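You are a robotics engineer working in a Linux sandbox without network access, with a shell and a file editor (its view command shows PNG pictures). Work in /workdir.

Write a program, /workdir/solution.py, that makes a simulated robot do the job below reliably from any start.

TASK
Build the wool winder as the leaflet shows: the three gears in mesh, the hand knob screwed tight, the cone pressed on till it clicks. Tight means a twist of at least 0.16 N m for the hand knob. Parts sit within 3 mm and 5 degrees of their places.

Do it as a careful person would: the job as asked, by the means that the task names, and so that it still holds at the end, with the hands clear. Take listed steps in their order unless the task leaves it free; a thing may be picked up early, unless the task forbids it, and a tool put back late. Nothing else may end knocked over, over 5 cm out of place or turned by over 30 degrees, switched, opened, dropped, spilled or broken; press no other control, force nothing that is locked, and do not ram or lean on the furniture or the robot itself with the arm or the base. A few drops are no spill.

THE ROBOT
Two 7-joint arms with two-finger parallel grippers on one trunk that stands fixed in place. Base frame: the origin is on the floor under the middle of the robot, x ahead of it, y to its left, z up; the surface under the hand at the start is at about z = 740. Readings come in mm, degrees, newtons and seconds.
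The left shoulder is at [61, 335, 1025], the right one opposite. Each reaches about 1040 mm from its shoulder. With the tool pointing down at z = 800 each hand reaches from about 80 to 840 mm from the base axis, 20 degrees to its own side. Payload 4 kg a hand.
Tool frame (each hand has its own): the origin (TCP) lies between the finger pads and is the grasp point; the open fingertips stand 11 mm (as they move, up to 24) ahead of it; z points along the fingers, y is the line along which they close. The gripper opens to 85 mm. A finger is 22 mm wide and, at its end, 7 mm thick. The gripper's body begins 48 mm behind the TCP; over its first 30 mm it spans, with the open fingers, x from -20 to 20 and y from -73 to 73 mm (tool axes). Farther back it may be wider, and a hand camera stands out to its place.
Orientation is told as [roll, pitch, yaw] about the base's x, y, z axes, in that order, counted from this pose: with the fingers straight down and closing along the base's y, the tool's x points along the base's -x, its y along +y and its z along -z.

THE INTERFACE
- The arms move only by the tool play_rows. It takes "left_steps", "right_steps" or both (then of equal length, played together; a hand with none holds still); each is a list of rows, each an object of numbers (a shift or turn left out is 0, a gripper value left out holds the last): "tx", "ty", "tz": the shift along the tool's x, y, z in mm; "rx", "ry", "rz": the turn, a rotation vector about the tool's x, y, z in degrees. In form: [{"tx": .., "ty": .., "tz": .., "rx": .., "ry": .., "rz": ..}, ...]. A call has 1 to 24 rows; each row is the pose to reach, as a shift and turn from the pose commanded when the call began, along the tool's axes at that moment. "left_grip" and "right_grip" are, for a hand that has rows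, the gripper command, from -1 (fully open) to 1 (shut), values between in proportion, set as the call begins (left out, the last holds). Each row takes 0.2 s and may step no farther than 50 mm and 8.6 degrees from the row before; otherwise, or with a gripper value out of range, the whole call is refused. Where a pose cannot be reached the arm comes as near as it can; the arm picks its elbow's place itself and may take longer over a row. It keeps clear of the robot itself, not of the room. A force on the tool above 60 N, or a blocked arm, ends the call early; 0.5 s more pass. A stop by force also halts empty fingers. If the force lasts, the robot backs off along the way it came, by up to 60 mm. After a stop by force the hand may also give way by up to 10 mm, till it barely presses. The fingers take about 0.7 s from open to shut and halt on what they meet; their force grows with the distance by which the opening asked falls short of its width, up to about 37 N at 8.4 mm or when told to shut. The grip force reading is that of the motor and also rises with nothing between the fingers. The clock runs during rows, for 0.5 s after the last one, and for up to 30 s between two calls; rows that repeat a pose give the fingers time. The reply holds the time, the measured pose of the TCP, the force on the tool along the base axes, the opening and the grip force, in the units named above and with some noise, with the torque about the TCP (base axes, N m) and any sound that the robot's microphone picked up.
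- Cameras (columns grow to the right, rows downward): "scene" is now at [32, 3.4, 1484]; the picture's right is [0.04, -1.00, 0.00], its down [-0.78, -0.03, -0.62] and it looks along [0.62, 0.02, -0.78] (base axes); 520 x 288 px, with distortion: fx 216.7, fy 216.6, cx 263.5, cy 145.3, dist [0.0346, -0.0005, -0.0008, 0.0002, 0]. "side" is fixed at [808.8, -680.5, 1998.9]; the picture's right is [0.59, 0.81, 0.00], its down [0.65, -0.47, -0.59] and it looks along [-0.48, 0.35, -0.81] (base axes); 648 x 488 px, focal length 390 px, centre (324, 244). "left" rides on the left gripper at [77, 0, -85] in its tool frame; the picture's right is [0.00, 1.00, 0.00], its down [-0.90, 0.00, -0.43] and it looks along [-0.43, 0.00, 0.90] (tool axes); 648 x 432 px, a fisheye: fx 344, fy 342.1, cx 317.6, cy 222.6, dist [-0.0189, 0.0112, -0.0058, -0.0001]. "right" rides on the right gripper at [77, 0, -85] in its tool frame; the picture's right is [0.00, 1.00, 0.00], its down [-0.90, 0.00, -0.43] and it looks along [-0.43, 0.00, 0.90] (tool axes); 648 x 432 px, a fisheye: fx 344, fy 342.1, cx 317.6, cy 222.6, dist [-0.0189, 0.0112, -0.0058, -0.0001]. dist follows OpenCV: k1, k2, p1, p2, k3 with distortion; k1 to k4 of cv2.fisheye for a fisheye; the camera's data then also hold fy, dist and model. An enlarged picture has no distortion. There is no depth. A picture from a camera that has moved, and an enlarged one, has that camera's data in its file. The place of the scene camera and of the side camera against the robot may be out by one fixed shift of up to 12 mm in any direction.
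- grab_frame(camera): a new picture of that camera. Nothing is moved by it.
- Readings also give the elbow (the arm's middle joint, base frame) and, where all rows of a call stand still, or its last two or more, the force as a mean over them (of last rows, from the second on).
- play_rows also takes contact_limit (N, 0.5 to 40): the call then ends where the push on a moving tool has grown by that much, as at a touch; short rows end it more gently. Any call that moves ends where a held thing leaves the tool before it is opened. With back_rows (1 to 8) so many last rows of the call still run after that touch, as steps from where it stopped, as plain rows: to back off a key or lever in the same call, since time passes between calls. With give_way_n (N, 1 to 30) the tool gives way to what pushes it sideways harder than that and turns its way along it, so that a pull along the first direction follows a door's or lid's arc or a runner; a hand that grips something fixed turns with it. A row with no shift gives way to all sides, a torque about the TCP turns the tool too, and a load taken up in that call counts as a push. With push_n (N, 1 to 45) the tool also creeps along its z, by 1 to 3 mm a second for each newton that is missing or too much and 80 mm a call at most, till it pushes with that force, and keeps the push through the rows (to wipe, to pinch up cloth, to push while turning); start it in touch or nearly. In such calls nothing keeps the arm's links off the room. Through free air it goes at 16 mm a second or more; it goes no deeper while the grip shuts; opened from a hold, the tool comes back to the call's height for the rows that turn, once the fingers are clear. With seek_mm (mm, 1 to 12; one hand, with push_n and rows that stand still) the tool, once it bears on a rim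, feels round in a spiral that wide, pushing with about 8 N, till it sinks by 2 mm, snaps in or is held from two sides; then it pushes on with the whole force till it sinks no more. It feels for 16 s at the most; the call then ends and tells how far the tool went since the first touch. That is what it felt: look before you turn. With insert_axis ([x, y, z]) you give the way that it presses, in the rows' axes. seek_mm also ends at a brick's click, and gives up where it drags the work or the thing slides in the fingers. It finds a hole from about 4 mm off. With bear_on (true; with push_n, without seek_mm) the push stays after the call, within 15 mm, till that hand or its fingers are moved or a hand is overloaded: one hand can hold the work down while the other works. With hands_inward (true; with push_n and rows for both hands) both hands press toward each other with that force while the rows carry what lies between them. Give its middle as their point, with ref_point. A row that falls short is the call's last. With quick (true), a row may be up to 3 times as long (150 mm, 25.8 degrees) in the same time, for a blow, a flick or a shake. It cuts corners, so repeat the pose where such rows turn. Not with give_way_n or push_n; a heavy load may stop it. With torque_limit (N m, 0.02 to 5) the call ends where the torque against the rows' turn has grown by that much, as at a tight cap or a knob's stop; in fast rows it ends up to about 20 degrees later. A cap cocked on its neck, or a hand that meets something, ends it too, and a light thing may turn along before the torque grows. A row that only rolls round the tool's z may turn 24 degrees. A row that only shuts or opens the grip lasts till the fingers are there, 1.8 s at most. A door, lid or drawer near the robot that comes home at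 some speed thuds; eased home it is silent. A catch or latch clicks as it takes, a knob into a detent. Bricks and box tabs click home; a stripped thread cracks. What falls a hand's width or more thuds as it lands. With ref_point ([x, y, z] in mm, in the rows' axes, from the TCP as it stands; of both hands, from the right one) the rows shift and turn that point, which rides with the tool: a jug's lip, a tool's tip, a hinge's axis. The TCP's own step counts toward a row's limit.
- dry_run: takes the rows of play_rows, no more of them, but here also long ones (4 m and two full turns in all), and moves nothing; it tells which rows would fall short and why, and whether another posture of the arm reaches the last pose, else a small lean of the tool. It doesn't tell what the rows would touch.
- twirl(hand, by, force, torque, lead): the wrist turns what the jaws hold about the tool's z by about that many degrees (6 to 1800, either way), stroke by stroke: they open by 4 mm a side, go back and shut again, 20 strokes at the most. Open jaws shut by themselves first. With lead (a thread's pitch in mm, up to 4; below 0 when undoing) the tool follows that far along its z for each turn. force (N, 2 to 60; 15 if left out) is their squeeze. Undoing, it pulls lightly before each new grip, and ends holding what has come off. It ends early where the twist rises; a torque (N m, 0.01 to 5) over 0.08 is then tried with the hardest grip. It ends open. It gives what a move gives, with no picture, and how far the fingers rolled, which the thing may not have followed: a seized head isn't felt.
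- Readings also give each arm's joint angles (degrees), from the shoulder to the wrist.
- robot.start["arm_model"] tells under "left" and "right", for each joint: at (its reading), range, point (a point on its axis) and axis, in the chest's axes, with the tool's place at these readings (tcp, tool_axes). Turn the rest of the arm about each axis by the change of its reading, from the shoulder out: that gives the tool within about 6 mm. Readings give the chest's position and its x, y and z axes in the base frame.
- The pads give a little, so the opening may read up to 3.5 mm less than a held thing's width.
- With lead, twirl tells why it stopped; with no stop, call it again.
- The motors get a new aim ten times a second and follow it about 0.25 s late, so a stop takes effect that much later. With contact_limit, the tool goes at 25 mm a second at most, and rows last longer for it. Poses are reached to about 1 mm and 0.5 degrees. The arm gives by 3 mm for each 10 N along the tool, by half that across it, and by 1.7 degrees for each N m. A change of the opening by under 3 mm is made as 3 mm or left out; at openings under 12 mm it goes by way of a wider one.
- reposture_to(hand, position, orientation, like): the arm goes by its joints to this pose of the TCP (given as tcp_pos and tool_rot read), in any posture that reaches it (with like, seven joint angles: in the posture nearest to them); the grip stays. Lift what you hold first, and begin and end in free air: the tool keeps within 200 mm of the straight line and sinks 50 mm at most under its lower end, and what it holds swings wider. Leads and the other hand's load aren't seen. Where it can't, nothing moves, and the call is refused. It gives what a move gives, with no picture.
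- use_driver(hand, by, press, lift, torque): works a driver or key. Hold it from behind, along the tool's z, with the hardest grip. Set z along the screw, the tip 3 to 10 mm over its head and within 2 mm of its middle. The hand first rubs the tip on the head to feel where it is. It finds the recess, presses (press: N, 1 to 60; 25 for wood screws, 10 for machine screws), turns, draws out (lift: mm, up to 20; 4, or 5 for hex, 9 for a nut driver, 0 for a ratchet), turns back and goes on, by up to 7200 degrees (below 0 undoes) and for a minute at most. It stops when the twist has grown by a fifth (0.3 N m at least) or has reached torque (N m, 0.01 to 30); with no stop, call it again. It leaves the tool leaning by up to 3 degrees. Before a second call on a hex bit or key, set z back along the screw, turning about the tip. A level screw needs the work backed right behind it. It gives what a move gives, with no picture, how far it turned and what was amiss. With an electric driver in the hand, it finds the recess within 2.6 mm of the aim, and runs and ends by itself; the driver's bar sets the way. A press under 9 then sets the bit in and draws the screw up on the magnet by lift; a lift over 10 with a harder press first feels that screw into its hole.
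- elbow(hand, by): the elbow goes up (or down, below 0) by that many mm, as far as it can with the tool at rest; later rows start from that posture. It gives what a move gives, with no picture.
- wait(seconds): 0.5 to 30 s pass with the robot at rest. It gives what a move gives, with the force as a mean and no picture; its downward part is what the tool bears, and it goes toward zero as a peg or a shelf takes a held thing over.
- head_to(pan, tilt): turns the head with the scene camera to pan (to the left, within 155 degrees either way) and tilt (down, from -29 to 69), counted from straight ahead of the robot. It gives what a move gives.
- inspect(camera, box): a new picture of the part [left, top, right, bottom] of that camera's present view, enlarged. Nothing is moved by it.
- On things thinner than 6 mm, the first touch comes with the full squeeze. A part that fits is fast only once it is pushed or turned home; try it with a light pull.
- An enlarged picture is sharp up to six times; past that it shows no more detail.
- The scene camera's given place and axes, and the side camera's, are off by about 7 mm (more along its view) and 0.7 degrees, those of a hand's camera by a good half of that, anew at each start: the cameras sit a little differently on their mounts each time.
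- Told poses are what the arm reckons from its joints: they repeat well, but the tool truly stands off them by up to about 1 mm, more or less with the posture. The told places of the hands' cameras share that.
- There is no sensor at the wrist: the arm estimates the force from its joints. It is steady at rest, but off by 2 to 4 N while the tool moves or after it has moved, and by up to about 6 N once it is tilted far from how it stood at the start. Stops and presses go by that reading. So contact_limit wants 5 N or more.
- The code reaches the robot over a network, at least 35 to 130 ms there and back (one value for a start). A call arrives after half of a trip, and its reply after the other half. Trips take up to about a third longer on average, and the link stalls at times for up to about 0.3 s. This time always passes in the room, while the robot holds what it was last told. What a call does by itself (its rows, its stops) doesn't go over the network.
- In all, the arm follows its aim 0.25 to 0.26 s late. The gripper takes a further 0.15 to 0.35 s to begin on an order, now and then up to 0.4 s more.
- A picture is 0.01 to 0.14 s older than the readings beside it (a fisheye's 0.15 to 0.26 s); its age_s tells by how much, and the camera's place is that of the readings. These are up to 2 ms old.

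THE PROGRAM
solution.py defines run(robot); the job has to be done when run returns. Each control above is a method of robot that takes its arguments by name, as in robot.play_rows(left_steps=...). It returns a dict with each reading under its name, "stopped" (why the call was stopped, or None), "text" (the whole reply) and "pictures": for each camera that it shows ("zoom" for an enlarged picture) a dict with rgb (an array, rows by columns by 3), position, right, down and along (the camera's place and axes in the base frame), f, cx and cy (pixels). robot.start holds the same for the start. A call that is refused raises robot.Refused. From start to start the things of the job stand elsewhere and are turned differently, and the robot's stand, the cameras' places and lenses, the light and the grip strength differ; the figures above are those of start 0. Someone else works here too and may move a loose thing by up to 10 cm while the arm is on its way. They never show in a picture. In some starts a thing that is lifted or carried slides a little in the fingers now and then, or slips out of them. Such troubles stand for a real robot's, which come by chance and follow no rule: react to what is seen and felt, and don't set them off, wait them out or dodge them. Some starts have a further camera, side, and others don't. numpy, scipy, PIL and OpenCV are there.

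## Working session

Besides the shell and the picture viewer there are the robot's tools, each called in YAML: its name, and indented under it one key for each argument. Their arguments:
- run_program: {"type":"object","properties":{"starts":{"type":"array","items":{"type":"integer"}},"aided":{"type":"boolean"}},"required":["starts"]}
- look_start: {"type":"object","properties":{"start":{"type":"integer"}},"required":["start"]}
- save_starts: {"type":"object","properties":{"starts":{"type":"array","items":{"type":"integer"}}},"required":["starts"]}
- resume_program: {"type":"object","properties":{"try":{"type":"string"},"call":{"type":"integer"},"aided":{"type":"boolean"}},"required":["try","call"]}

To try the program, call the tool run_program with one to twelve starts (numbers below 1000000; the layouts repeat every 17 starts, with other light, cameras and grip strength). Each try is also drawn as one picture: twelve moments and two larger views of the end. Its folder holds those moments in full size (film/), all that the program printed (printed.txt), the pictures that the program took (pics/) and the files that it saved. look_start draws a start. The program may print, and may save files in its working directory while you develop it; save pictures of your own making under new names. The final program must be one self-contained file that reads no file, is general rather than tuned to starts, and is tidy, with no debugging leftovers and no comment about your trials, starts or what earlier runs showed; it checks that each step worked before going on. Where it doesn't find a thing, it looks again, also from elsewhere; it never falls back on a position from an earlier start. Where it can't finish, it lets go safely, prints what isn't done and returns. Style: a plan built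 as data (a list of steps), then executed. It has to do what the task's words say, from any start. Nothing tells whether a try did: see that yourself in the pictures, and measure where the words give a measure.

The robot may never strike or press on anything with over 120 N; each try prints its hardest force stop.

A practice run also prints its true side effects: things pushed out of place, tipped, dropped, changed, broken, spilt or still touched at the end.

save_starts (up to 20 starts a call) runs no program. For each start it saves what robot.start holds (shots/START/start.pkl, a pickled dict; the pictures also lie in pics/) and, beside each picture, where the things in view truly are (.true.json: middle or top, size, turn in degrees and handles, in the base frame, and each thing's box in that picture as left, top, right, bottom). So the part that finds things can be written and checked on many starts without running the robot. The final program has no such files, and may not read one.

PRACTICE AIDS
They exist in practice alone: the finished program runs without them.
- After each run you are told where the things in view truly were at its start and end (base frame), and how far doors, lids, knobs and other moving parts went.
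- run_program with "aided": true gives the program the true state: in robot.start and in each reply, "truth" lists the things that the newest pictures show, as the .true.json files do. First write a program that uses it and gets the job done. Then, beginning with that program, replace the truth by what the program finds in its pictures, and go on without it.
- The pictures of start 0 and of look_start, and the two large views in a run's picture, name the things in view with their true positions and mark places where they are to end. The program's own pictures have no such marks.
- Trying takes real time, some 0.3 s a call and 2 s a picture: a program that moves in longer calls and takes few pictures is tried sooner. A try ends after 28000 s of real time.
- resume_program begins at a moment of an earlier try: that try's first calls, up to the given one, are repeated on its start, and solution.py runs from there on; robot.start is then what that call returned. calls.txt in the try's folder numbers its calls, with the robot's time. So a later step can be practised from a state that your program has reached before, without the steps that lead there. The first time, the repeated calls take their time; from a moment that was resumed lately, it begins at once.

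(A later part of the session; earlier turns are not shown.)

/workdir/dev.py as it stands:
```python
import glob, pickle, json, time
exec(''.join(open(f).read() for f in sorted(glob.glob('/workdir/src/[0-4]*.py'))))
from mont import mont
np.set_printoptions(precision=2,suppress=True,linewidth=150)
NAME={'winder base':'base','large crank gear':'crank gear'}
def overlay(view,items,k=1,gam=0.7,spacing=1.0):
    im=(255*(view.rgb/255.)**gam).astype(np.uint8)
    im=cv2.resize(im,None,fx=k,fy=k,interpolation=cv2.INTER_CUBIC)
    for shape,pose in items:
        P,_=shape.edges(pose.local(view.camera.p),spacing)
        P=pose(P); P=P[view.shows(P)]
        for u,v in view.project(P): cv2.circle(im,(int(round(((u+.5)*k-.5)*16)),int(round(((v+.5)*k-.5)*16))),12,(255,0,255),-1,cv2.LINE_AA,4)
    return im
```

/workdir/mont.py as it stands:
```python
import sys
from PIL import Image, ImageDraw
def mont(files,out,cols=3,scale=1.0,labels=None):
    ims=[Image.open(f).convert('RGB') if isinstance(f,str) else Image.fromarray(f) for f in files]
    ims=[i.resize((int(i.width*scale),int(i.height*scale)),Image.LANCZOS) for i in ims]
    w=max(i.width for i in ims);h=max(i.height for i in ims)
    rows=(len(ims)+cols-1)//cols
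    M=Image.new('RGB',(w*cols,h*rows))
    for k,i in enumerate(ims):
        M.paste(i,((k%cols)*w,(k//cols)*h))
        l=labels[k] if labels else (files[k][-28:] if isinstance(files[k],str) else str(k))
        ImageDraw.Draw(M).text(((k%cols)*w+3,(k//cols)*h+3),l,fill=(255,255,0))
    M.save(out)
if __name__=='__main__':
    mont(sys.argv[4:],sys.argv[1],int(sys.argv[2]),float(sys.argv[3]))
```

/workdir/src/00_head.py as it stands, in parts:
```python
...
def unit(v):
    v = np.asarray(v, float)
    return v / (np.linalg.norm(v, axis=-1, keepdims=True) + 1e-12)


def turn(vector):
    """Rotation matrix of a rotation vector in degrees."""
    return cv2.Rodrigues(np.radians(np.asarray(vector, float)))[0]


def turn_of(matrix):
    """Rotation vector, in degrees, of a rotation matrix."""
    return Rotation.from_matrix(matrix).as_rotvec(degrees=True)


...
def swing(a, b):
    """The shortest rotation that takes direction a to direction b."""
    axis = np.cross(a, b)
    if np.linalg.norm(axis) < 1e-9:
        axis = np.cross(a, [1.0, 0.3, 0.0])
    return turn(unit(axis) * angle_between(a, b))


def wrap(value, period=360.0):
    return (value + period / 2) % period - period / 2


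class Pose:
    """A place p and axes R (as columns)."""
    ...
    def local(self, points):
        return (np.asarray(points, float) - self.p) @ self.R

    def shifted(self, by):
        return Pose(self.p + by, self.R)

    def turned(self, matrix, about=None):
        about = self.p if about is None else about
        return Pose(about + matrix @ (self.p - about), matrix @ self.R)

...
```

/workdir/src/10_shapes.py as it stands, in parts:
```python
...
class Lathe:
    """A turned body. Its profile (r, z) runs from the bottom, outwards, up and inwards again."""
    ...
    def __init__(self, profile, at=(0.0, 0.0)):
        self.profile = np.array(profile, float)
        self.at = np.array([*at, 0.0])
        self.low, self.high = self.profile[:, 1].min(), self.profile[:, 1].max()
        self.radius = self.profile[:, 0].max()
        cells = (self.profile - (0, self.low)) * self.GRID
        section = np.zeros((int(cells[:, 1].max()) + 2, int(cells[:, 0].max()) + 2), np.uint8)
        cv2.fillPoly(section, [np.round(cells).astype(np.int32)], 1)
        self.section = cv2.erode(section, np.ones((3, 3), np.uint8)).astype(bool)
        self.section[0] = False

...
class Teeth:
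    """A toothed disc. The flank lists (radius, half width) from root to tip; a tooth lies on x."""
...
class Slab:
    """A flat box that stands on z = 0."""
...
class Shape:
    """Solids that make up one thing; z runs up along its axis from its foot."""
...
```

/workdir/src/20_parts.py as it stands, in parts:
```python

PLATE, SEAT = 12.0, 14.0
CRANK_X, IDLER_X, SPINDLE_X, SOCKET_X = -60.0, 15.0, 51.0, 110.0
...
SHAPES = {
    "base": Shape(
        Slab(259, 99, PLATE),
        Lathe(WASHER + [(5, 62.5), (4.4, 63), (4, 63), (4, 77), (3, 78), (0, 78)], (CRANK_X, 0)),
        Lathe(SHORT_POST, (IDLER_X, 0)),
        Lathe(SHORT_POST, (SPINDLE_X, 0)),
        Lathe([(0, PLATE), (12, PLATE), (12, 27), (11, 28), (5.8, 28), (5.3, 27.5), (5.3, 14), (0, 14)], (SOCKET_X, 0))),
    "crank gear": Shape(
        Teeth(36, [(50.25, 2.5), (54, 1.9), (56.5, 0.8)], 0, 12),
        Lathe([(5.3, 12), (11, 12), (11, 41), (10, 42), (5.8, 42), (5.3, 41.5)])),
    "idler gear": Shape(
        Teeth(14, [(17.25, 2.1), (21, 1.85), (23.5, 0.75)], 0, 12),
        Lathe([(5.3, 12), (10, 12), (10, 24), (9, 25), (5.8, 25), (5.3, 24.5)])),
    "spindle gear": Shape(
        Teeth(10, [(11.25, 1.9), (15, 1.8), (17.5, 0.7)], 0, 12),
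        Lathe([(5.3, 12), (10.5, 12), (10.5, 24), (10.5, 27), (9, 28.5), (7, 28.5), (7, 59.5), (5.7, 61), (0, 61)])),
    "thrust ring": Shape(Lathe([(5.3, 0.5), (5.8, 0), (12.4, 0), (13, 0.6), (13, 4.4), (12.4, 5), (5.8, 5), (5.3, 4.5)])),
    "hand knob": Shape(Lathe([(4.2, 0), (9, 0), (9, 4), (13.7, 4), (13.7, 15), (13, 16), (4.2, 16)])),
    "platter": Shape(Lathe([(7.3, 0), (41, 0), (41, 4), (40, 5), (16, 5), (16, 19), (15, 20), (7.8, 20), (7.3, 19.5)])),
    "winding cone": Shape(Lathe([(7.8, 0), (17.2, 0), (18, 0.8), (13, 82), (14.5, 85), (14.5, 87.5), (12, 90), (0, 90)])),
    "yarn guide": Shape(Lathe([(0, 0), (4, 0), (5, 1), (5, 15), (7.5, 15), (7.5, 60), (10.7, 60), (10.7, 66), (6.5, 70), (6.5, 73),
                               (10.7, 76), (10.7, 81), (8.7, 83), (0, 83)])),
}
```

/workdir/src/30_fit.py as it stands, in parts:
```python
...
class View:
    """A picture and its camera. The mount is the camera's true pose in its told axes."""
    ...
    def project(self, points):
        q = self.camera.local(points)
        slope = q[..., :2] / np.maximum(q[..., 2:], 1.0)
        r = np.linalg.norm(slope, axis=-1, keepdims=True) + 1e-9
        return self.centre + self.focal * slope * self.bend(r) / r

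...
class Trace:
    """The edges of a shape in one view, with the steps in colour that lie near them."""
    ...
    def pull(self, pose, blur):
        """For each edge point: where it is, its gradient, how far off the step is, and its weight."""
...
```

View /workdir/v/a.png

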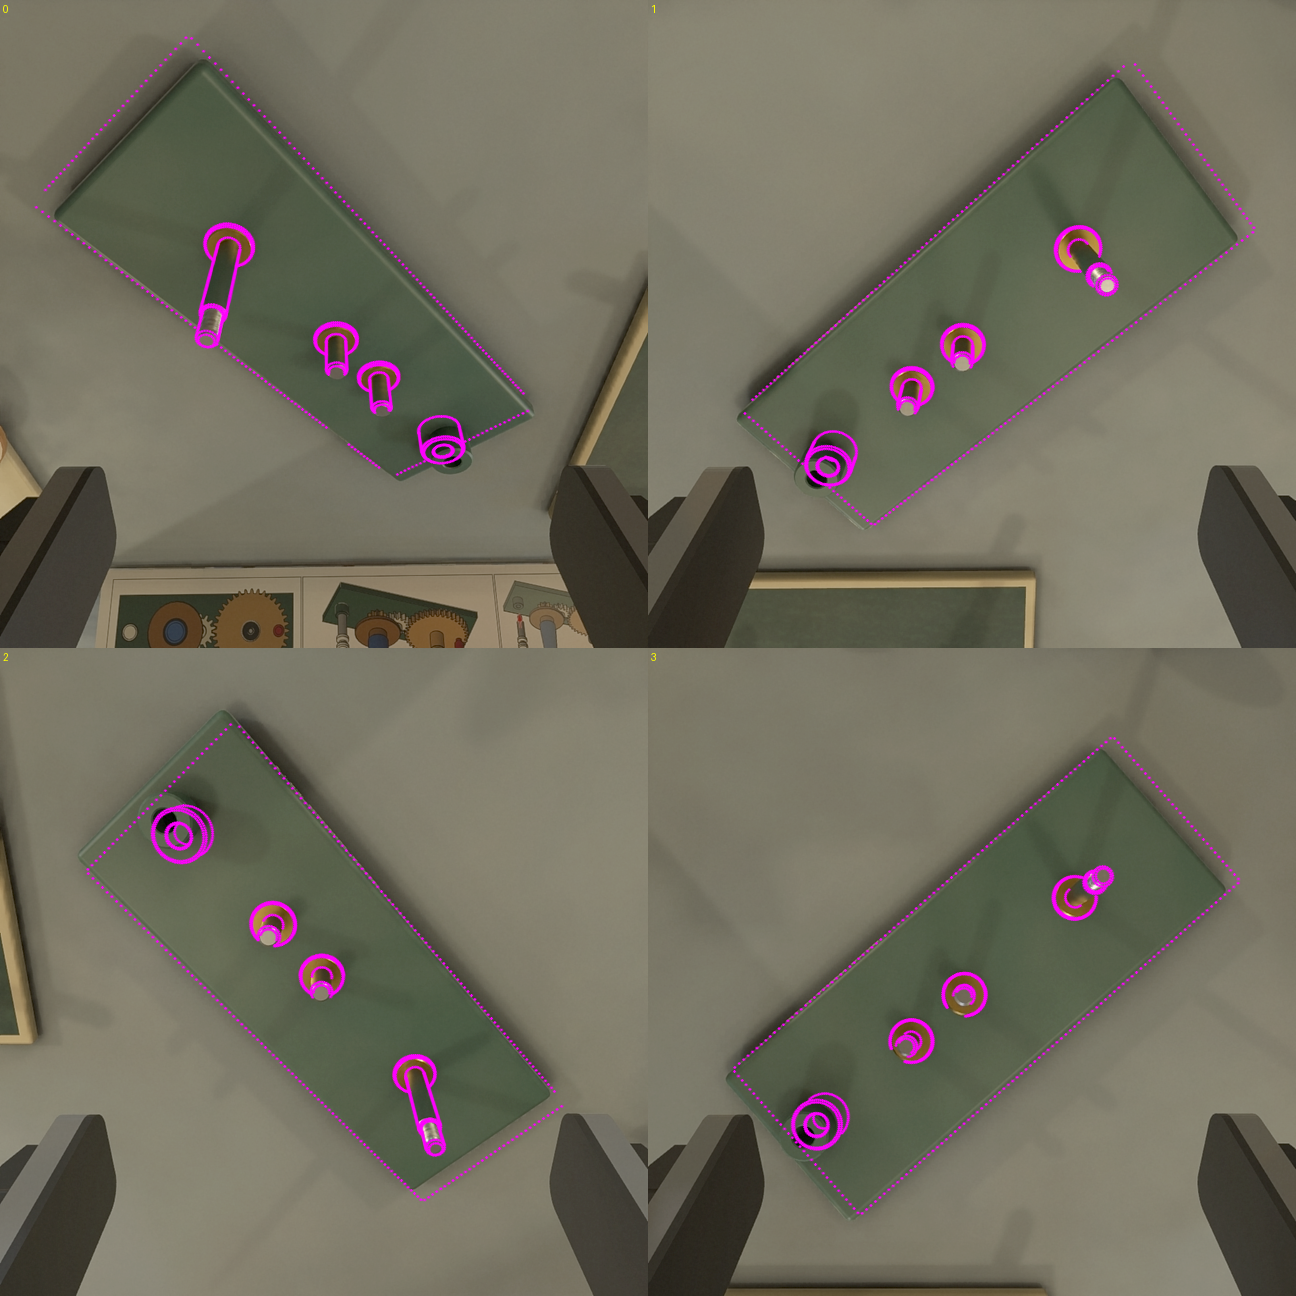

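```bash
cd /workdir; cat >> dev.py <<'EOF'
def fit_profile(shape,pose,views,blurs=(1.0,0.7,0.5,0.3,0.3,0.2,0.15,0.15),sig=1.0,fix_pose=(3,3,.01,.001,.001,1),free_at=False):
    """dev only: frees the lathe profiles and tooth sizes"""
    for blur in blurs:
        sol=shape.solids; idx=[];n=6+3*len(views)
        for s in sol:
            idx.append(n); n+= (2*len(s.profile)+2) if isinstance(s,Lathe) else (2*len(s.flank)+2 if isinstance(s,Teeth) else 3)
        spread=np.full(n,sig*.5); spread[:6]=fix_pose; spread[6:6+3*len(views)]=0.25
        H=np.diag(spread**-2.);g=np.zeros(n)
        drift=getattr(fit_profile,'drift',None)
        if drift is None or len(drift)!=len(views) or blur==blurs[0]: drift=np.zeros((len(views),3))
        g[6:6+3*len(views)]=-drift.ravel()/.25**2
        for k,v in enumerate(views):
            ps=pose.shifted(drift[k]); t=Trace(v,shape,ps,max(3*blur,1))
            if not t.usable: continue
            W,G,gap,w=t.pull(ps,blur); Gl=G@pose.R
            J=np.zeros((len(gap),n)); J[:,:3]=G; J[:,6+3*k:9+3*k]=G; J[:,3:6]=np.cross(W-pose.p,G)*math.radians(1)
            for i,p in enumerate(t.points):
                for s,o in zip(sol,idx):
                    if isinstance(s,Lathe):
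                        q=p-s.at; r=math.hypot(*q[:2]); u=np.r_[q[:2]/r,0]; x=np.array([r,q[2]])
                        A,B=s.profile[:-1],s.profile[1:]; d=B-A; f=np.clip(((x-A)*d).sum(1)/(d*d).sum(1),0,1); e=np.linalg.norm(A+f[:,None]*d-x,axis=1); j=e.argmin()
                        if e[j]<1e-4:
                            for jj,ww in ((j,1-f[j]),(j+1,f[j])):
                                J[i,o+2*jj]+=ww*Gl[i]@u; J[i,o+2*jj+1]+=ww*Gl[i,2]
                            if free_at or s.at.any(): J[i,o+2*len(s.profile)]=Gl[i,0]
                            break
                    elif isinstance(s,Teeth):
                        r=math.hypot(*p[:2])
                        if r>s.root-.3 and s.low-1e-6<=p[2]<=s.high+1e-6:
                            u=np.r_[p[:2]/r,0]; a=wrap(math.atan2(p[1],p[0]),2*np.pi/s.count); tt=np.cross(UP,u)*np.sign(a)
                            for jj in range(len(s.flank)):
                                ww=np.interp(r,s.flank[:,0],np.eye(len(s.flank))[jj])
                                J[i,o+2*jj]=ww*Gl[i]@u; J[i,o+2*jj+1]=ww*Gl[i]@tt
                            if p[2]>s.high-1e-6: J[i,o+2*len(s.flank)]=Gl[i,2]
                            break
                    else:
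                        ex=abs(abs(p[0])-s.half[0])<1e-6; ey=abs(abs(p[1])-s.half[1])<1e-6
                        if ex or ey:
                            J[i,o+(0 if ex else 1)]=Gl[i,0 if ex else 1]*np.sign(p[0 if ex else 1]); J[i,o+2]=Gl[i,2]*(p[2]>1); break
            H+=J.T@(J*w[:,None])*4; g+=J.T@(gap*w)*4
        d=np.linalg.solve(H,g); pose=pose.turned(turn(d[3:6])).shifted(d[:3]); fit_profile.drift=drift+d[6:6+3*len(views)].reshape(-1,3)
        new=[]
        for s,o in zip(sol,idx):
            if isinstance(s,Lathe):
                m=len(s.profile); pr=s.profile+d[o:o+2*m].reshape(-1,2); pr[s.profile[:,0]==0,0]=0
                new.append(Lathe(pr,(s.at[0]+d[o+2*m],0)))
            elif isinstance(s,Teeth):
                m=len(s.flank); new.append(Teeth(s.count,s.flank+d[o:o+2*m].reshape(-1,2),s.low,s.high+d[o+2*m]))
            else: new.append(Slab(*(2*(s.half+d[o:o+2])),s.high+d[o+2]))
        shape=Shape(*new)
    for s in shape.solids:
        if isinstance(s,Lathe): print('  L',round(s.at[0],2),[tuple(np.round(x,1).tolist()) for x in s.profile])
        elif isinstance(s,Teeth): print('  T',s.flank.round(2).tolist(),round(s.high,2))
        else: print('  S',s.half*2,s.high)
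    return shape,pose
EOF
sed -i 's/^CRANK_X.*/CRANK_X, IDLER_X, SPINDLE_X, SOCKET_X = -67.5, 7.5, 43.5, 110.0/' src/20_parts.py
cat > t.py <<'EOF'
from dev import *
D=pickle.load(open('geo0.pkl','rb'))
V=[View(d['pic']) for d in D]
sh=SHAPES['base']; pose=Pose([567,-51,740],turn([0,0,41]))
m=Pose(); mr=Pose()
vs=V[9:14]
for it in range(3):
    pose,q=fit(sh,pose,vs,slack=(3,3,0.01,.001,.001,1),blurs=(4,3,2,1.5,1,.7,.3,.15) if it==0 else (1,.5,.3,.15),mount=m)
    print(pose.p,pose.yaw,q,m.p,turn_of(m.R))
    p2,q=fit(sh,pose,V[14:20],slack=(.3,.3,0.01,.001,.001,.3),blurs=(4,3,2,1.5,1,.7,.3,.15) if it==0 else (1,.5,.3,.15),mount=mr)
    print(p2.p,p2.yaw,q,mr.p,turn_of(mr.R))
    sh,pose=fit_profile(sh,pose,V[9:20])
pickle.dump((m.p,m.R,mr.p,mr.R),open('mount0.pkl','wb'))
mont([overlay(v,[(sh,pose)]) for v in (V[11],V[15],V[17],V[19])],'v/a.png',2,.8)
EOF
python3 t.py
```

```text
[567.93 -52.03 740.  ] 41.684008631555315 0.3715295746033756 [-3.02 -4.26  8.54] [ 0.69  0.25 -0.35]
[567.67 -52.45 740.  ] 41.08115074698957 0.5327668456150417 [ 0.32 -3.64  4.03] [-0.56  0.13 -0.34]
  S [258.34  98.6 ] 11.433077370346792
  L -67.63 [(0.0, 12.0), (10.5, 12.9), (10.7, 13.5), (10.6, 14.0), (5.0, 14.2), (4.8, 62.1), (4.2, 62.5), (3.4, 63.3), (3.6, 76.0), (3.2, 77.5), (0.0, 78.0)]
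  L 7.14 [(0.0, 12.0), (10.6, 12.9), (10.7, 13.3), (10.6, 13.8), (4.8, 13.9), (5.0, 35.2), (4.9, 35.7), (0.0, 36.2)]
  L 43.1 [(0.0, 12.0), (10.6, 12.6), (10.7, 13.4), (10.6, 13.8), (4.4, 14.1), (5.0, 35.4), (5.0, 35.7), (0.0, 36.2)]
  L 110.37 [(0.0, 12.0), (11.7, 12.4), (11.7, 28.7), (11.7, 29.6), (5.2, 29.6), (5.2, 29.5), (4.7, 14.4), (0.0, 14.0)]
[567.59 -51.99 740.  ] 41.66542564295091 0.0 [0. 0. 0.] [0. 0. 0.]
[567.59 -51.99 740.  ] 41.66542564295091 0.0 [0. 0. 0.] [0. 0. 0.]
  S [258.34  98.6 ] 11.433077370346792
  L -67.63 [(0.0, 12.0), (10.5, 12.9), (10.7, 13.5), (10.6, 14.0), (5.0, 14.2), (4.8, 62.1), (4.2, 62.5), (3.4, 63.3), (3.6, 76.0), (3.2, 77.5), (0.0, 78.0)]
  L 7.14 [(0.0, 12.0), (10.6, 12.9), (10.7, 13.3), (10.6, 13.8), (4.8, 13.9), (5.0, 35.2), (4.9, 35.7), (0.0, 36.2)]
  L 43.1 [(0.0, 12.0), (10.6, 12.6), (10.7, 13.4), (10.6, 13.8), (4.4, 14.1), (5.0, 35.4), (5.0, 35.7), (0.0, 36.2)]
  L 110.37 [(0.0, 12.0), (11.7, 12.4), (11.7, 28.7), (11.7, 29.6), (5.2, 29.6), (5.2, 29.5), (4.7, 14.4), (0.0, 14.0)]
[567.59 -51.99 740.  ] 41.66542564295091 0.0 [0. 0. 0.] [0. 0. 0.]
[567.59 -51.99 740.  ] 41.66542564295091 0.0 [0. 0. 0.] [0. 0. 0.]
  S [258.34  98.6 ] 11.433077370346792
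  L -67.63 [(0.0, 12.0), (10.5, 12.9), (10.7, 13.5), (10.6, 14.0), (5.0, 14.2), (4.8, 62.1), (4.2, 62.5), (3.4, 63.3), (3.6, 76.0), (3.2, 77.5), (0.0, 78.0)]
  L 7.14 [(0.0, 12.0), (10.6, 12.9), (10.7, 13.3), (10.6, 13.8), (4.8, 13.9), (5.0, 35.2), (4.9, 35.7), (0.0, 36.2)]
  L 43.1 [(0.0, 12.0), (10.6, 12.6), (10.7, 13.4), (10.6, 13.8), (4.4, 14.1), (5.0, 35.4), (5.0, 35.7), (0.0, 36.2)]
  L 110.37 [(0.0, 12.0), (11.7, 12.4), (11.7, 28.7), (11.7, 29.6), (5.2, 29.6), (5.2, 29.5), (4.7, 14.4), (0.0, 14.0)]<string>:363: RuntimeWarning: Mean of empty slice.
numpy/_core/_methods.py:144: RuntimeWarning: invalid value encountered in scalar divide
  ret = ret.dtype.type(ret / rcount)
```

View /workdir/v/a.png

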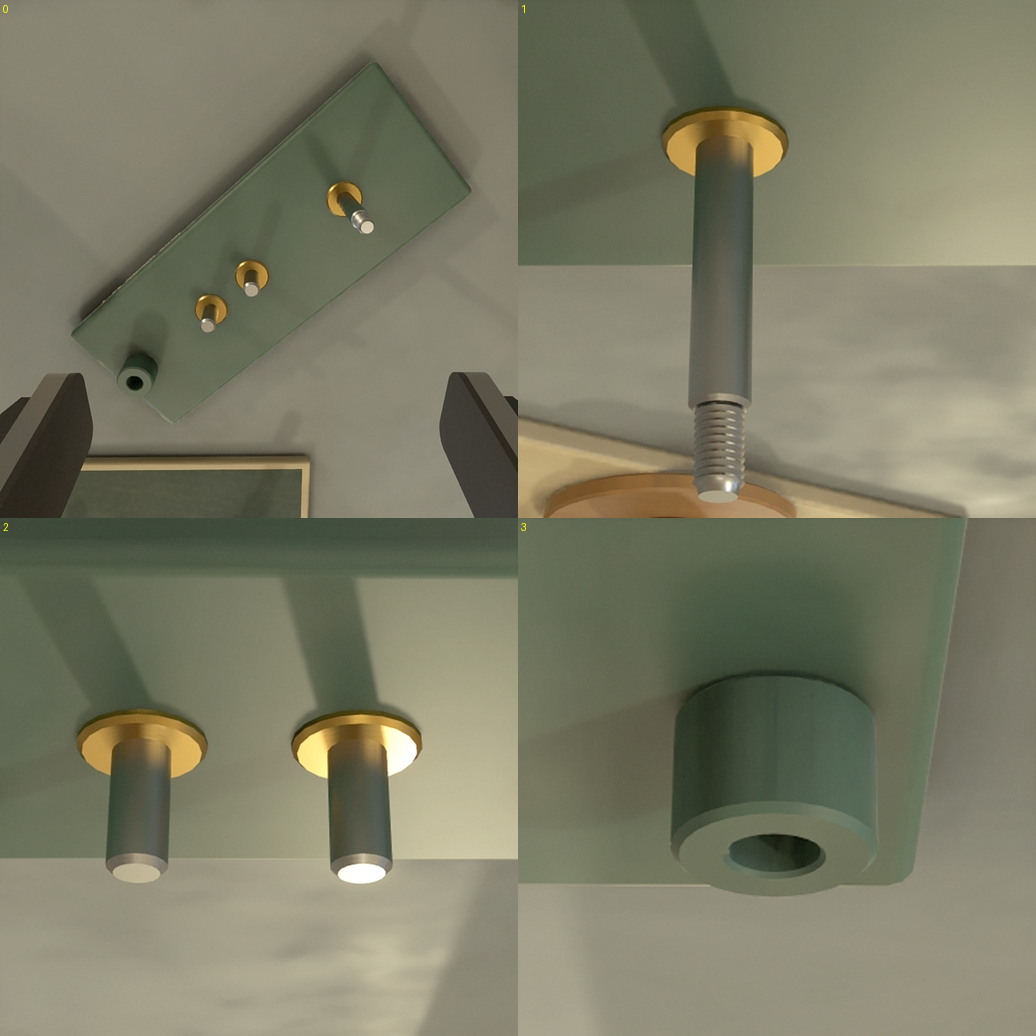

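```bash
cd /workdir; sed -i 's/int(cells\[:, 1\].max()) + 2, int(cells\[:, 0\].max()) + 2/int(cells[:, 1].max()) + 3, int(cells[:, 0].max()) + 3/' src/10_shapes.py
cat >> dev.py <<'EOF'
def rims(view,pose,rmax,zmin,zmax,top=14,step=0.1):
    gx=cv2.Sobel(view.tone,cv2.CV_32F,1,0)/4; gy=cv2.Sobel(view.tone,cv2.CV_32F,0,1)/4
    rs=np.arange(2,rmax,step); zs=np.arange(zmin,zmax,step); a=np.linspace(0,2*np.pi,90,endpoint=False)
    A=np.zeros((len(zs),len(rs)))
    u=np.c_[np.cos(a),np.sin(a),0*a]; t=np.c_[-np.sin(a),np.cos(a),0*a]
    for i,z in enumerate(zs):
        P=rs[:,None,None]*u+UP*z
        px=view.project(pose(P)); tg=unit(view.project(pose(P+.05*t))-px); px=px.astype(np.float32)
        X=cv2.remap(gx,px,None,cv2.INTER_LINEAR);Y=cv2.remap(gy,px,None,cv2.INTER_LINEAR)
        n=np.linalg.norm(X*tg[...,1:2]-Y*tg[...,0:1],axis=2); l=np.linalg.norm(X*tg[...,0:1]+Y*tg[...,1:2],axis=2)
        e=np.maximum(n-2*l,0); A[i]=(e/(e+.12)).mean(1)
    M=cv2.dilate(A,np.ones((7,7))); pk=np.argwhere((A==M)); pk=sorted(pk,key=lambda p:-A[tuple(p)])[:top]
    print('   ',' '.join('(%.1f,%.1f):%.2f'%(rs[j],zs[i],A[i,j]) for i,j in sorted(pk,key=lambda p:p[0])))
EOF
cat > t.py <<'EOF'
from dev import *
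D=pickle.load(open('geo0.pkl','rb'))
a=pickle.load(open('mount0.pkl','rb'))
V=[View(d['pic']) for d in D]
sh=SHAPES['base']; pose=Pose([567.6,-52,740],turn([0,0,41.4]))
mr=Pose()
p2,q=fit(sh,pose,V[14:20],slack=(.3,.3,0.01,.001,.001,.3),blurs=(4,3,2,1.5,1,.7,.3,.15),mount=mr)
print(p2.p,p2.yaw,q,mr.p,turn_of(mr.R))
for k,s in ((15,1),(17,2),(17,3),(19,4)):
    so=sh.solids[s]; one=Shape(Lathe(so.profile)); p=p2*Pose(so.at)
    e=unit((V[k].camera.p-p.p)*[1,1,0])
    p1,q=fit(one,p,[V[k]],slack=np.r_[np.abs(np.cross(UP,e))[:2]*1+.02,.01,.001,.001,.001]); print(k,s,p2.local(p1.p),q)
    rims(V[k],p1,14,9,so.high+4)
EOF
python3 t.py
```

```text
[567.57 -52.46 740.  ] 41.03578912162297 0.5448228591258935 [ 0.27 -3.35  4.1 ] [-0.48  0.13 -0.32]
15 1 [-67.78  -0.72   0.  ] 0.5545738634530023
    (11.0,13.2):0.61 (10.0,14.1):0.60 (2.0,59.5):0.50 (2.2,60.8):0.39 (2.9,61.1):0.43 (3.7,61.3):0.49 (2.0,61.4):0.44 (3.0,61.8):0.42 (3.7,62.1):0.42 (2.0,66.5):0.36 (3.9,71.1):0.36 (2.0,71.6):0.37 (4.0,73.6):0.39 (2.9,75.8):0.66
17 2 [ 7.23 -0.69 -0.  ] 0.6535233103433528
    (4.4,9.1):0.21 (5.7,9.9):0.21 (7.5,10.0):0.24 (8.4,10.4):0.25 (6.8,10.5):0.23 (11.2,12.4):0.47 (11.0,13.2):0.57 (10.0,14.1):0.60 (5.0,14.2):0.31 (2.4,33.6):0.34 (5.1,35.0):0.46 (5.6,35.3):0.36 (2.2,35.4):0.22 (3.7,36.2):0.70
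17 3 [43.39 -0.63 -0.  ] 0.6628021960301831
    (4.5,9.1):0.29 (7.1,9.8):0.24 (2.7,9.9):0.28 (6.1,10.0):0.25 (4.2,10.7):0.24 (8.3,11.3):0.25 (11.2,12.5):0.51 (11.1,13.3):0.60 (10.0,14.2):0.65 (5.0,14.2):0.33 (2.4,33.6):0.40 (5.0,35.0):0.48 (5.6,35.3):0.41 (3.8,36.2):0.84
19 4 [110.29  -3.42   0.  ] 0.5307224438263561
    (12.1,9.8):0.28 (12.1,10.6):0.32 (3.1,23.9):0.28 (2.0,26.0):0.32 (2.4,26.2):0.33 (3.9,26.9):0.31 (12.1,27.0):0.32 (12.8,27.4):0.33 (5.4,27.7):0.74 (11.2,28.1):0.46 (6.1,28.2):0.64 (4.4,28.2):0.30 (2.5,29.0):0.28 (8.6,29.5):0.33
```

```bash
cd /workdir; python3 - <<'EOF'
import re
s=open('src/20_parts.py').read()
a=s.index('PLATE, SEAT'); b=s.index('    "crank gear"')
s=s[:a]+'''PLATE, SEAT = 14.0, 16.0
CRANK_X, IDLER_X, SPINDLE_X, SOCKET_X = -67.5, 7.5, 43.5, 110.5
WASHER = [(0, PLATE), (11, PLATE), (11, SEAT - 1), (10, SEAT), (5, SEAT)]
SHORT_POST = WASHER + [(5, 36.8), (3.8, 38), (0, 38)]
SHAPES = {
    "base": Shape(
        Slab(259, 99, PLATE),
        Lathe(WASHER + [(5, 62.5), (4.2, 63.3), (3.7, 63.3), (4, 76.9), (2.9, 78), (0, 78)], (CRANK_X, 0)),
        Lathe(SHORT_POST, (IDLER_X, 0)),
        Lathe(SHORT_POST, (SPINDLE_X, 0)),
        Lathe([(0, PLATE), (12, PLATE), (12, 29), (11.1, 30), (6.1, 30), (5.4, 29.3), (5.4, 16), (0, 16)], (SOCKET_X, 0))),
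'''+s[b:]
open('src/20_parts.py','w').write(s)
EOF
cat > t.py <<'EOF'
from dev import *
D=pickle.load(open('geo0.pkl','rb'))
V=[View(d['pic']) for d in D]
sh=SHAPES['base']; pose=Pose([567.6,-52,740],turn([0,0,41.4]))
mr=Pose();ml=Pose()
p2,q=fit(sh,pose,V[9:14],slack=(3,3,0.01,.001,.001,1),blurs=(4,3,2,1.5,1,.7,.3,.15),mount=ml)
print(p2.p,p2.yaw,q,ml.p,turn_of(ml.R))
p2,q=fit(sh,pose,V[14:20],slack=(.3,.3,0.01,.001,.001,.3),blurs=(4,3,2,1.5,1,.7,.3,.15),mount=mr)
print(p2.p,p2.yaw,q,mr.p,turn_of(mr.R))
pickle.dump((ml.p,ml.R,mr.p,mr.R),open('mount0.pkl','wb'))
V=[View(d['pic'],ml if d['hand']=='left' else mr) for d in D]
items=[('crank gear',[0,1,2],[701,245,748],144),('spindle gear',[6,7,8],[586,195,748],18),('thrust ring',[20,21,22],[655,-406,755],0),('platter',[23,24,25],[650,-288,748],0),('yarn guide',[26,27,28],[725,-404,749],0),('hand knob',[29,30,31],[475,-365,740],0)]
ims=[]
for n,ks,p,yaw in items:
    sh=SHAPES[n]; best=None
    for dy in (np.arange(4)*90/sh.teeth if sh.teeth else [0]):
        r=fit(sh,Pose(p,turn([0,0,yaw+dy])),[V[k] for k in ks],slack=(2,2,1,.01,.01,10),blurs=(2,1.5,1,.7,.3,.15))
        if best is None or r[1]>best[1]: best=r
    po,q=best; print(n,po.p,po.yaw,q)
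    for k in ks[1:]:
        p1,q=fit(sh,po,[V[k]],slack=(.3,.3,.3,.001,.001,1),blurs=(.5,.3,.15))
        rims(V[k],p1,min(sh.radius+2,43) if n!='crank gear' else 13,-2,sh.height+3,top=10 if sh.height<50 else 14)
    ims.append(overlay(V[ks[1]],[(sh,po)],spacing=1.5))
mont(ims,'v/a.png',3,.8)
EOF
python3 t.py
```

```text
[567.74 -52.01 740.  ] 41.27953725705758 0.41290977595345146 [-1.19 -4.62  7.63] [ 0.54 -0.12 -0.05]
[567.65 -51.58 740.  ] 41.02303524938495 0.7308551457088811 [ 1.55 -2.36  2.8 ] [-0.36  0.02 -0.29]
crank gear [701.71 244.24 748.99] 153.79560925397627 0.6757253011513815
    (2.0,36.2):0.34 (4.9,37.4):0.35 (9.2,39.4):0.35 (7.5,40.2):0.35 (12.1,41.1):0.59 (5.2,41.4):0.86 (6.0,41.9):0.65 (10.9,41.9):0.55 (3.6,42.1):0.34 (8.4,43.2):0.37
    (2.0,36.1):0.41 (3.2,38.2):0.42 (10.2,39.9):0.40 (7.6,40.1):0.45 (8.6,40.6):0.48 (12.1,41.2):0.58 (5.2,41.5):0.88 (5.9,42.0):0.90 (10.9,42.0):0.80 (8.2,43.3):0.44
spindle gear [586.93 194.43 749.1 ] 18.5295768119843 0.6639980064787238
    (2.4,20.1):0.34 (4.9,21.1):0.33 (4.3,21.4):0.35 (3.5,21.8):0.33 (2.2,22.5):0.38 (8.1,23.0):0.31 (10.2,25.0):0.45 (9.4,25.5):0.30 (10.4,26.2):0.35 (10.4,27.5):0.53 (9.0,28.9):0.39 (2.7,57.7):0.37 (6.9,59.5):0.40 (5.7,60.8):0.30
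    (10.5,12.3):0.39 (2.4,20.1):0.34 (4.3,21.2):0.29 (9.5,23.9):0.35 (10.3,25.1):0.46 (10.5,26.3):0.34 (10.5,27.6):0.52 (9.2,28.9):0.53 (6.9,29.0):0.31 (2.4,57.7):0.36 (6.9,59.6):0.42 (3.2,59.6):0.29 (7.7,60.0):0.35 (5.7,60.8):0.80
thrust ring [ 655.2  -405.94  754.52] 1.5393190377922252 0.707593715728037
    (13.0,0.6):0.39 (2.8,3.1):0.31 (4.2,3.9):0.30 (13.1,4.5):0.56 (5.3,4.5):0.55 (12.4,5.1):0.67 (6.1,5.1):0.46 (2.0,5.6):0.29 (4.1,6.9):0.57 (2.8,7.9):0.41
    (12.9,0.5):0.37 (2.7,3.2):0.33 (4.1,4.3):0.33 (13.1,4.5):0.61 (5.3,4.5):0.50 (12.4,5.0):0.64 (6.0,5.0):0.54 (4.1,6.9):0.55 (9.2,6.9):0.32 (2.7,7.9):0.55
platter [ 650.68 -287.99  748.21] -1.7120026656757277 0.5730947294241198
    (41.2,4.2):0.43 (15.2,4.6):0.31 (40.0,5.0):0.56 (15.6,5.0):0.32 (4.9,17.2):0.33 (16.2,18.3):0.55 (7.3,18.6):0.86 (8.0,19.1):0.61 (15.0,19.1):0.57 (11.4,21.1):0.37
    (41.1,4.1):0.37 (40.0,5.0):0.52 (16.1,6.1):0.28 (4.1,16.7):0.30 (6.4,18.0):0.38 (16.2,18.2):0.54 (7.3,18.5):0.82 (8.0,19.0):0.65 (14.9,19.0):0.53 (11.4,21.0):0.35
yarn guide [ 726.28 -403.67  748.39] -6.94913551173579 0.3521671802445557
    (12.6,-1.7):0.32 (12.6,14.5):0.31 (5.5,15.1):0.26 (7.5,15.6):0.26 (11.8,15.7):0.29 (6.8,16.2):0.28 (7.4,16.8):0.29 (10.7,59.8):0.33 (10.9,65.0):0.30 (11.3,65.2):0.31 (10.9,76.1):0.28 (11.2,81.3):0.31 (12.6,82.0):0.27 (9.2,83.3):0.47
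    (11.0,-1.9):0.26 (12.4,-0.8):0.32 (12.6,0.5):0.25 (12.6,15.3):0.32 (7.5,16.5):0.25 (11.9,16.6):0.48 (8.2,17.2):0.25 (7.4,17.5):0.31 (7.9,18.0):0.30 (8.3,58.6):0.25 (10.7,60.0):0.37 (10.7,65.1):0.26 (10.8,76.0):0.25 (9.1,83.2):0.46
hand knob [ 475.48 -364.63  739.62] 16.61108028374619 0.2153887471442479
    (8.5,-0.5):0.29 (7.6,0.2):0.26 (11.7,3.7):0.29 (12.1,4.1):0.28 (13.0,4.9):0.26 (13.9,6.1):0.28 (14.1,15.2):0.40 (4.4,16.0):0.86 (13.0,16.0):0.63 (2.8,17.3):0.31
    (8.5,-0.4):0.24 (8.9,0.4):0.27 (10.3,1.4):0.24 (14.0,6.3):0.24 (2.0,14.6):0.28 (14.2,15.3):0.43 (4.4,16.0):0.72 (13.0,16.0):0.69 (2.4,17.2):0.27 (8.6,18.4):0.29
```

View /workdir/v/a.png

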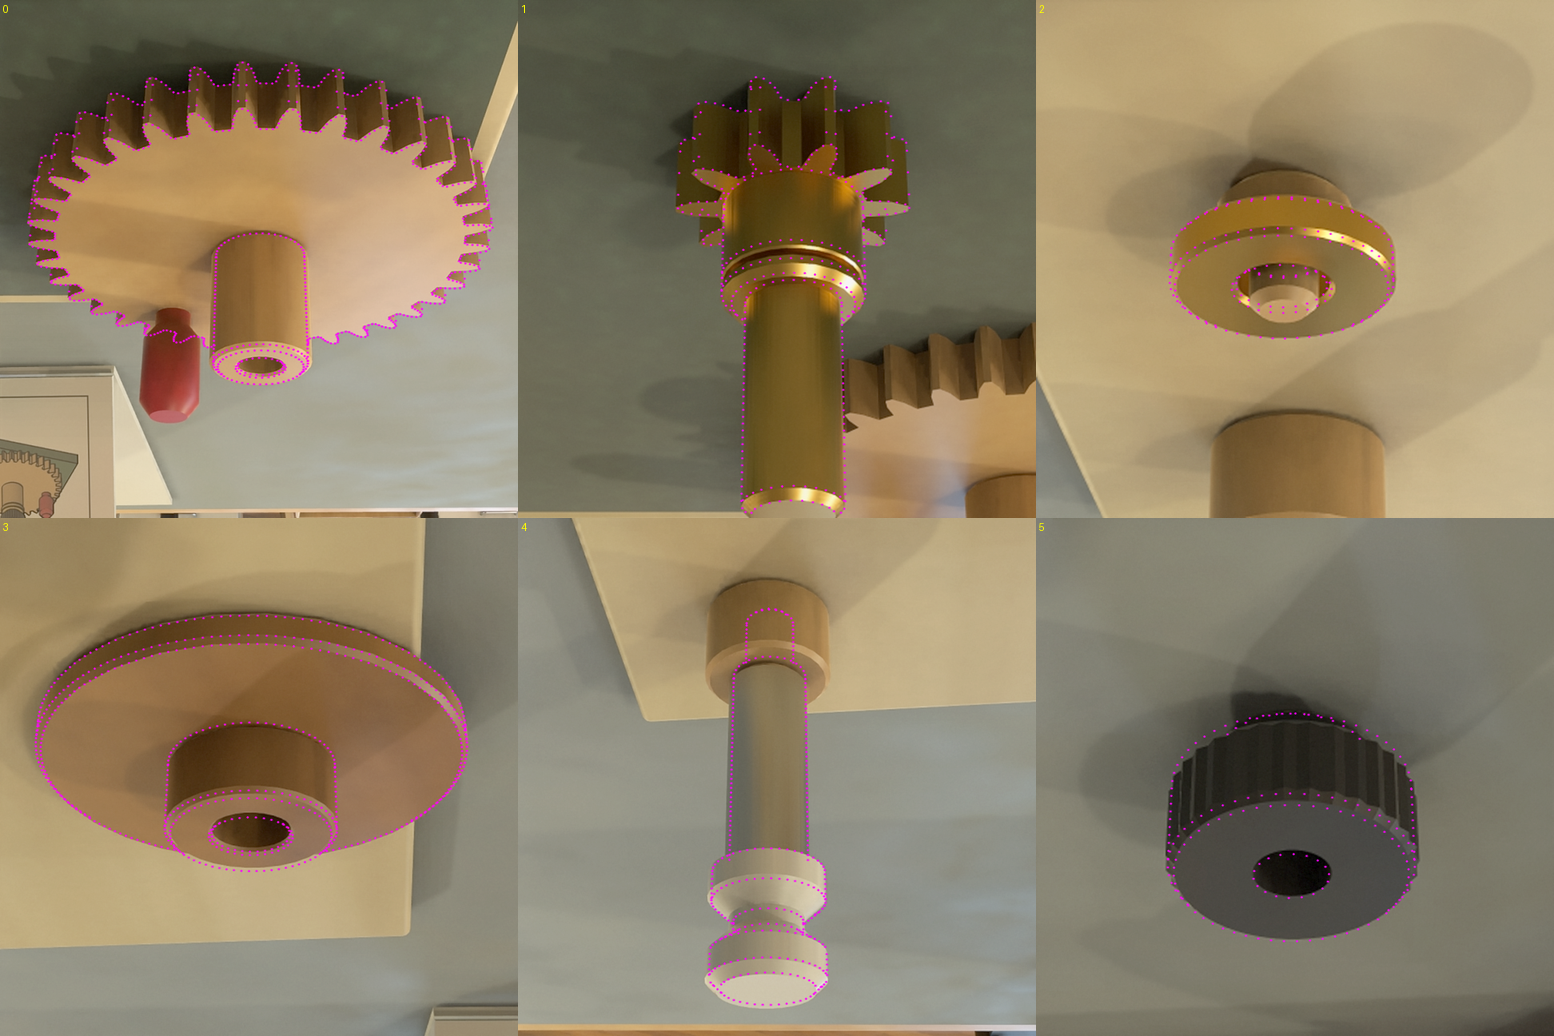

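```bash
cd /workdir; python3 - <<'EOF'
s=open('src/20_parts.py').read()
b=s.index('    "crank gear"')
s=s[:b]+'''    "crank gear": Shape(
        Teeth(36, [(50.25, 2.5), (54, 1.9), (56.5, 0.8)], 0, 12),
        Lathe([(5.3, 12), (12, 12), (12, 41.1), (11, 42), (6, 42), (5.3, 41.4)]),
        Lathe([(0, 12), (4.5, 12), (4.5, 16), (7.5, 20), (7.5, 38), (4.5, 42), (0, 42)], (-41, 0))),
    "idler gear": Shape(
        Teeth(14, [(17.25, 2.1), (21, 1.85), (23.5, 0.75)], 0, 12),
        Lathe([(5.3, 12), (10, 12), (10, 24.1), (9, 25), (6, 25), (5.3, 24.4)])),
    "spindle gear": Shape(
        Teeth(10, [(11.25, 1.9), (15, 1.8), (17.5, 0.7)], 0, 12),
        Lathe([(5.3, 12), (10.5, 12), (10.5, 25), (10.5, 27.7), (9.2, 29), (7, 29), (7, 59.7), (5.7, 61), (0, 61)])),
    "thrust ring": Shape(Lathe([(5.3, 0.6), (6, 0), (12.4, 0), (13, 0.6), (13, 4.4), (12.4, 5), (6, 5), (5.3, 4.4)])),
    "hand knob": Shape(Lathe([(4.4, 0), (8.8, 0), (8.8, 5.8), (13.8, 6), (13.9, 15.2), (13, 16), (4.4, 16)])),
    "platter": Shape(Lathe([(7.3, 0), (40, 0), (41, 0.9), (41, 5.1), (40, 6), (16, 6), (16, 19.1), (15, 20), (8, 20), (7.3, 19.4)])),
    "winding cone": Shape(Lathe([(7.8, 0), (17.2, 0), (18, 0.8), (13, 82), (14.5, 85), (14.5, 87.5), (12, 90), (0, 90)])),
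    "yarn guide": Shape(Lathe([(0, 0), (4, 0), (5, 1), (5, 15), (7.5, 15), (7.5, 60), (10.8, 60), (10.8, 65), (6.5, 69), (6.5, 72),
                               (10.8, 76), (10.8, 81), (9, 83), (0, 83)])),
}
'''
open('src/20_parts.py','w').write(s)
EOF
cat > t.py <<'EOF'
from dev import *
D=pickle.load(open('geo0.pkl','rb'))
a=pickle.load(open('mount0.pkl','rb')); ml=Pose(*a[:2]); mr=Pose(*a[2:])
V=[View(d['pic'],ml if d['hand']=='left' else mr) for d in D]
ims=[]
def lie(c,ax,h): 
    R=swing(UP,unit(ax)); return Pose(np.array(c)-R@UP*h/2,R)
items=[('crank gear',[0,1,2],Pose([701.7,244.2,749],turn([0,0,143.8]))),('spindle gear',[6,7,8],Pose([586.9,194.4,749],turn([0,0,18.5]))),
('idler gear',[3,4,5],lie([555.7,305.2,760],[0,.32,.95],25)),('winding cone',[32,33,34],lie([510.3,-284,760],[.75,-.66,.05],90))]
for n,ks,p in items:
    sh=SHAPES[n]; best=None; vs=[V[k] for k in ks]
    for dy in (np.arange(6)*60/sh.teeth if n[0]=='i' else [0]):
        r=fit(sh,p*Pose(R=turn([0,0,dy])),vs,blurs=(3,2,1.5,1,.7,.3,.15) if n[0] in 'iw' else (.7,.3,.15))
        if best is None or r[1]>best[1]: best=r
    po,q=best; print(n,po.p,po.tilt,po.yaw,q)
    s2,p2=fit_profile(sh,po,vs,blurs=(1.5,1,.7,.5,.3,.2,.15,.15) if n[0] in 'wc' else (.3,.2,.15,.15),fix_pose=(1,1,1,1,1,1),sig=2 if n[0] in 'wc' else .6)
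    if n[0]=='w':
        for k in ks: rims(V[k],po,20,-3,93,top=8)
    if n[0]=='i':
        for k in ks[1:]: rims(V[k],po,13,10,28,top=8)
    if n[0]=='c':
        for k in ks[1:]: rims(V[k],po*Pose(s2.solids[2].at),10,10,48,top=8)
    if n[0]!='s':
        for k in ks[1:]: ims.append(overlay(V[k],[(s2,p2)],spacing=1.5))
mont(ims,'v/a.png',3,.8)
EOF
python3 t.py
```

```text
crank gear [701.79 244.16 748.96] 0.17873487875044358 143.71987697213686 0.7808293186729512
  T [[50.44, 2.66], [54.19, 1.92], [56.75, 0.74]] 11.86
  L 0.0 [(5.3, 12.0), (11.9, 11.8), (12.0, 40.9), (11.0, 41.9), (5.2, 41.4), (5.2, 41.4)]
  L -41.1 [(0.0, 12.0), (4.8, 11.7), (5.1, 16.1), (7.8, 19.5), (7.9, 37.6), (5.0, 41.9), (0.0, 42.0)]
    (2.6,10.5):0.31 (4.7,11.5):0.46 (7.1,12.7):0.24 (8.3,13.4):0.20 (6.9,18.3):0.21 (7.7,19.3):0.21 (8.1,37.1):0.22 (4.9,41.7):0.57
    (4.5,11.0):0.48 (7.5,18.7):0.25 (8.0,19.3):0.25 (7.9,35.8):0.29 (8.1,37.3):0.23 (2.3,38.2):0.23 (2.4,40.2):0.27 (4.9,41.6):0.69
spindle gear [587.12 194.45 748.75] 0.1801233329643647 18.43989277333095 0.7783416643966224
  T [[11.45, 2.2], [15.15, 1.91], [17.63, 0.75]] 11.85
  L 0.0 [(5.3, 12.0), (10.4, 12.0), (10.4, 24.8), (10.4, 27.5), (9.1, 28.9), (6.8, 28.8), (6.9, 59.5), (5.7, 60.8), (0.0, 61.0)]
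idler gear [555.82 301.52 748.04] 18.609040213334712 4.659414318325662 0.8088661742531391
  T [[17.38, 2.28], [21.1, 1.9], [23.65, 0.73]] 12.08
  L 0.0 [(5.3, 12.1), (9.9, 12.2), (10.0, 24.0), (9.0, 25.1), (5.9, 25.1), (5.3, 24.5)]
    (9.9,12.1):0.37 (6.4,23.7):0.37 (10.3,24.2):0.52 (5.2,24.5):0.78 (5.9,25.0):0.68 (9.0,25.0):0.64 (7.4,25.8):0.44 (2.7,27.7):0.35
    (2.1,23.7):0.63 (3.7,24.3):0.73 (3.1,24.3):0.71 (5.8,24.7):0.78 (9.0,24.7):0.75 (7.3,25.0):0.56 (2.9,25.1):0.56 (2.0,25.6):0.60
winding cone [ 479.61 -251.2   756.88] 86.3124414063073 -11.613732096936628 0.2474704329029403
  L 0.0 [(7.3, 0.5), (17.0, -0.3), (18.5, 0.6), (13.7, 80.9), (15.1, 86.9), (15.1, 87.0), (12.1, 90.0), (0.0, 90.0)]
    (17.3,0.2):0.28 (17.9,1.0):0.26 (12.1,90.2):0.36 (11.0,90.5):0.34 (9.6,90.7):0.35 (6.8,91.2):0.26 (6.0,91.3):0.26 (2.0,92.1):0.39
    (12.6,-2.5):0.34 (8.7,-0.6):0.66 (5.4,-0.6):0.33 (17.1,-0.5):0.64 (7.3,0.3):0.72 (18.4,0.3):0.44 (3.7,1.8):0.29 (15.1,86.7):0.44
    (12.6,-1.5):0.32 (17.1,0.7):0.48 (8.7,0.7):0.47 (5.9,0.8):0.38 (18.4,1.5):0.39 (7.4,1.6):0.67 (2.0,4.4):0.29 (15.1,87.7):0.41
```

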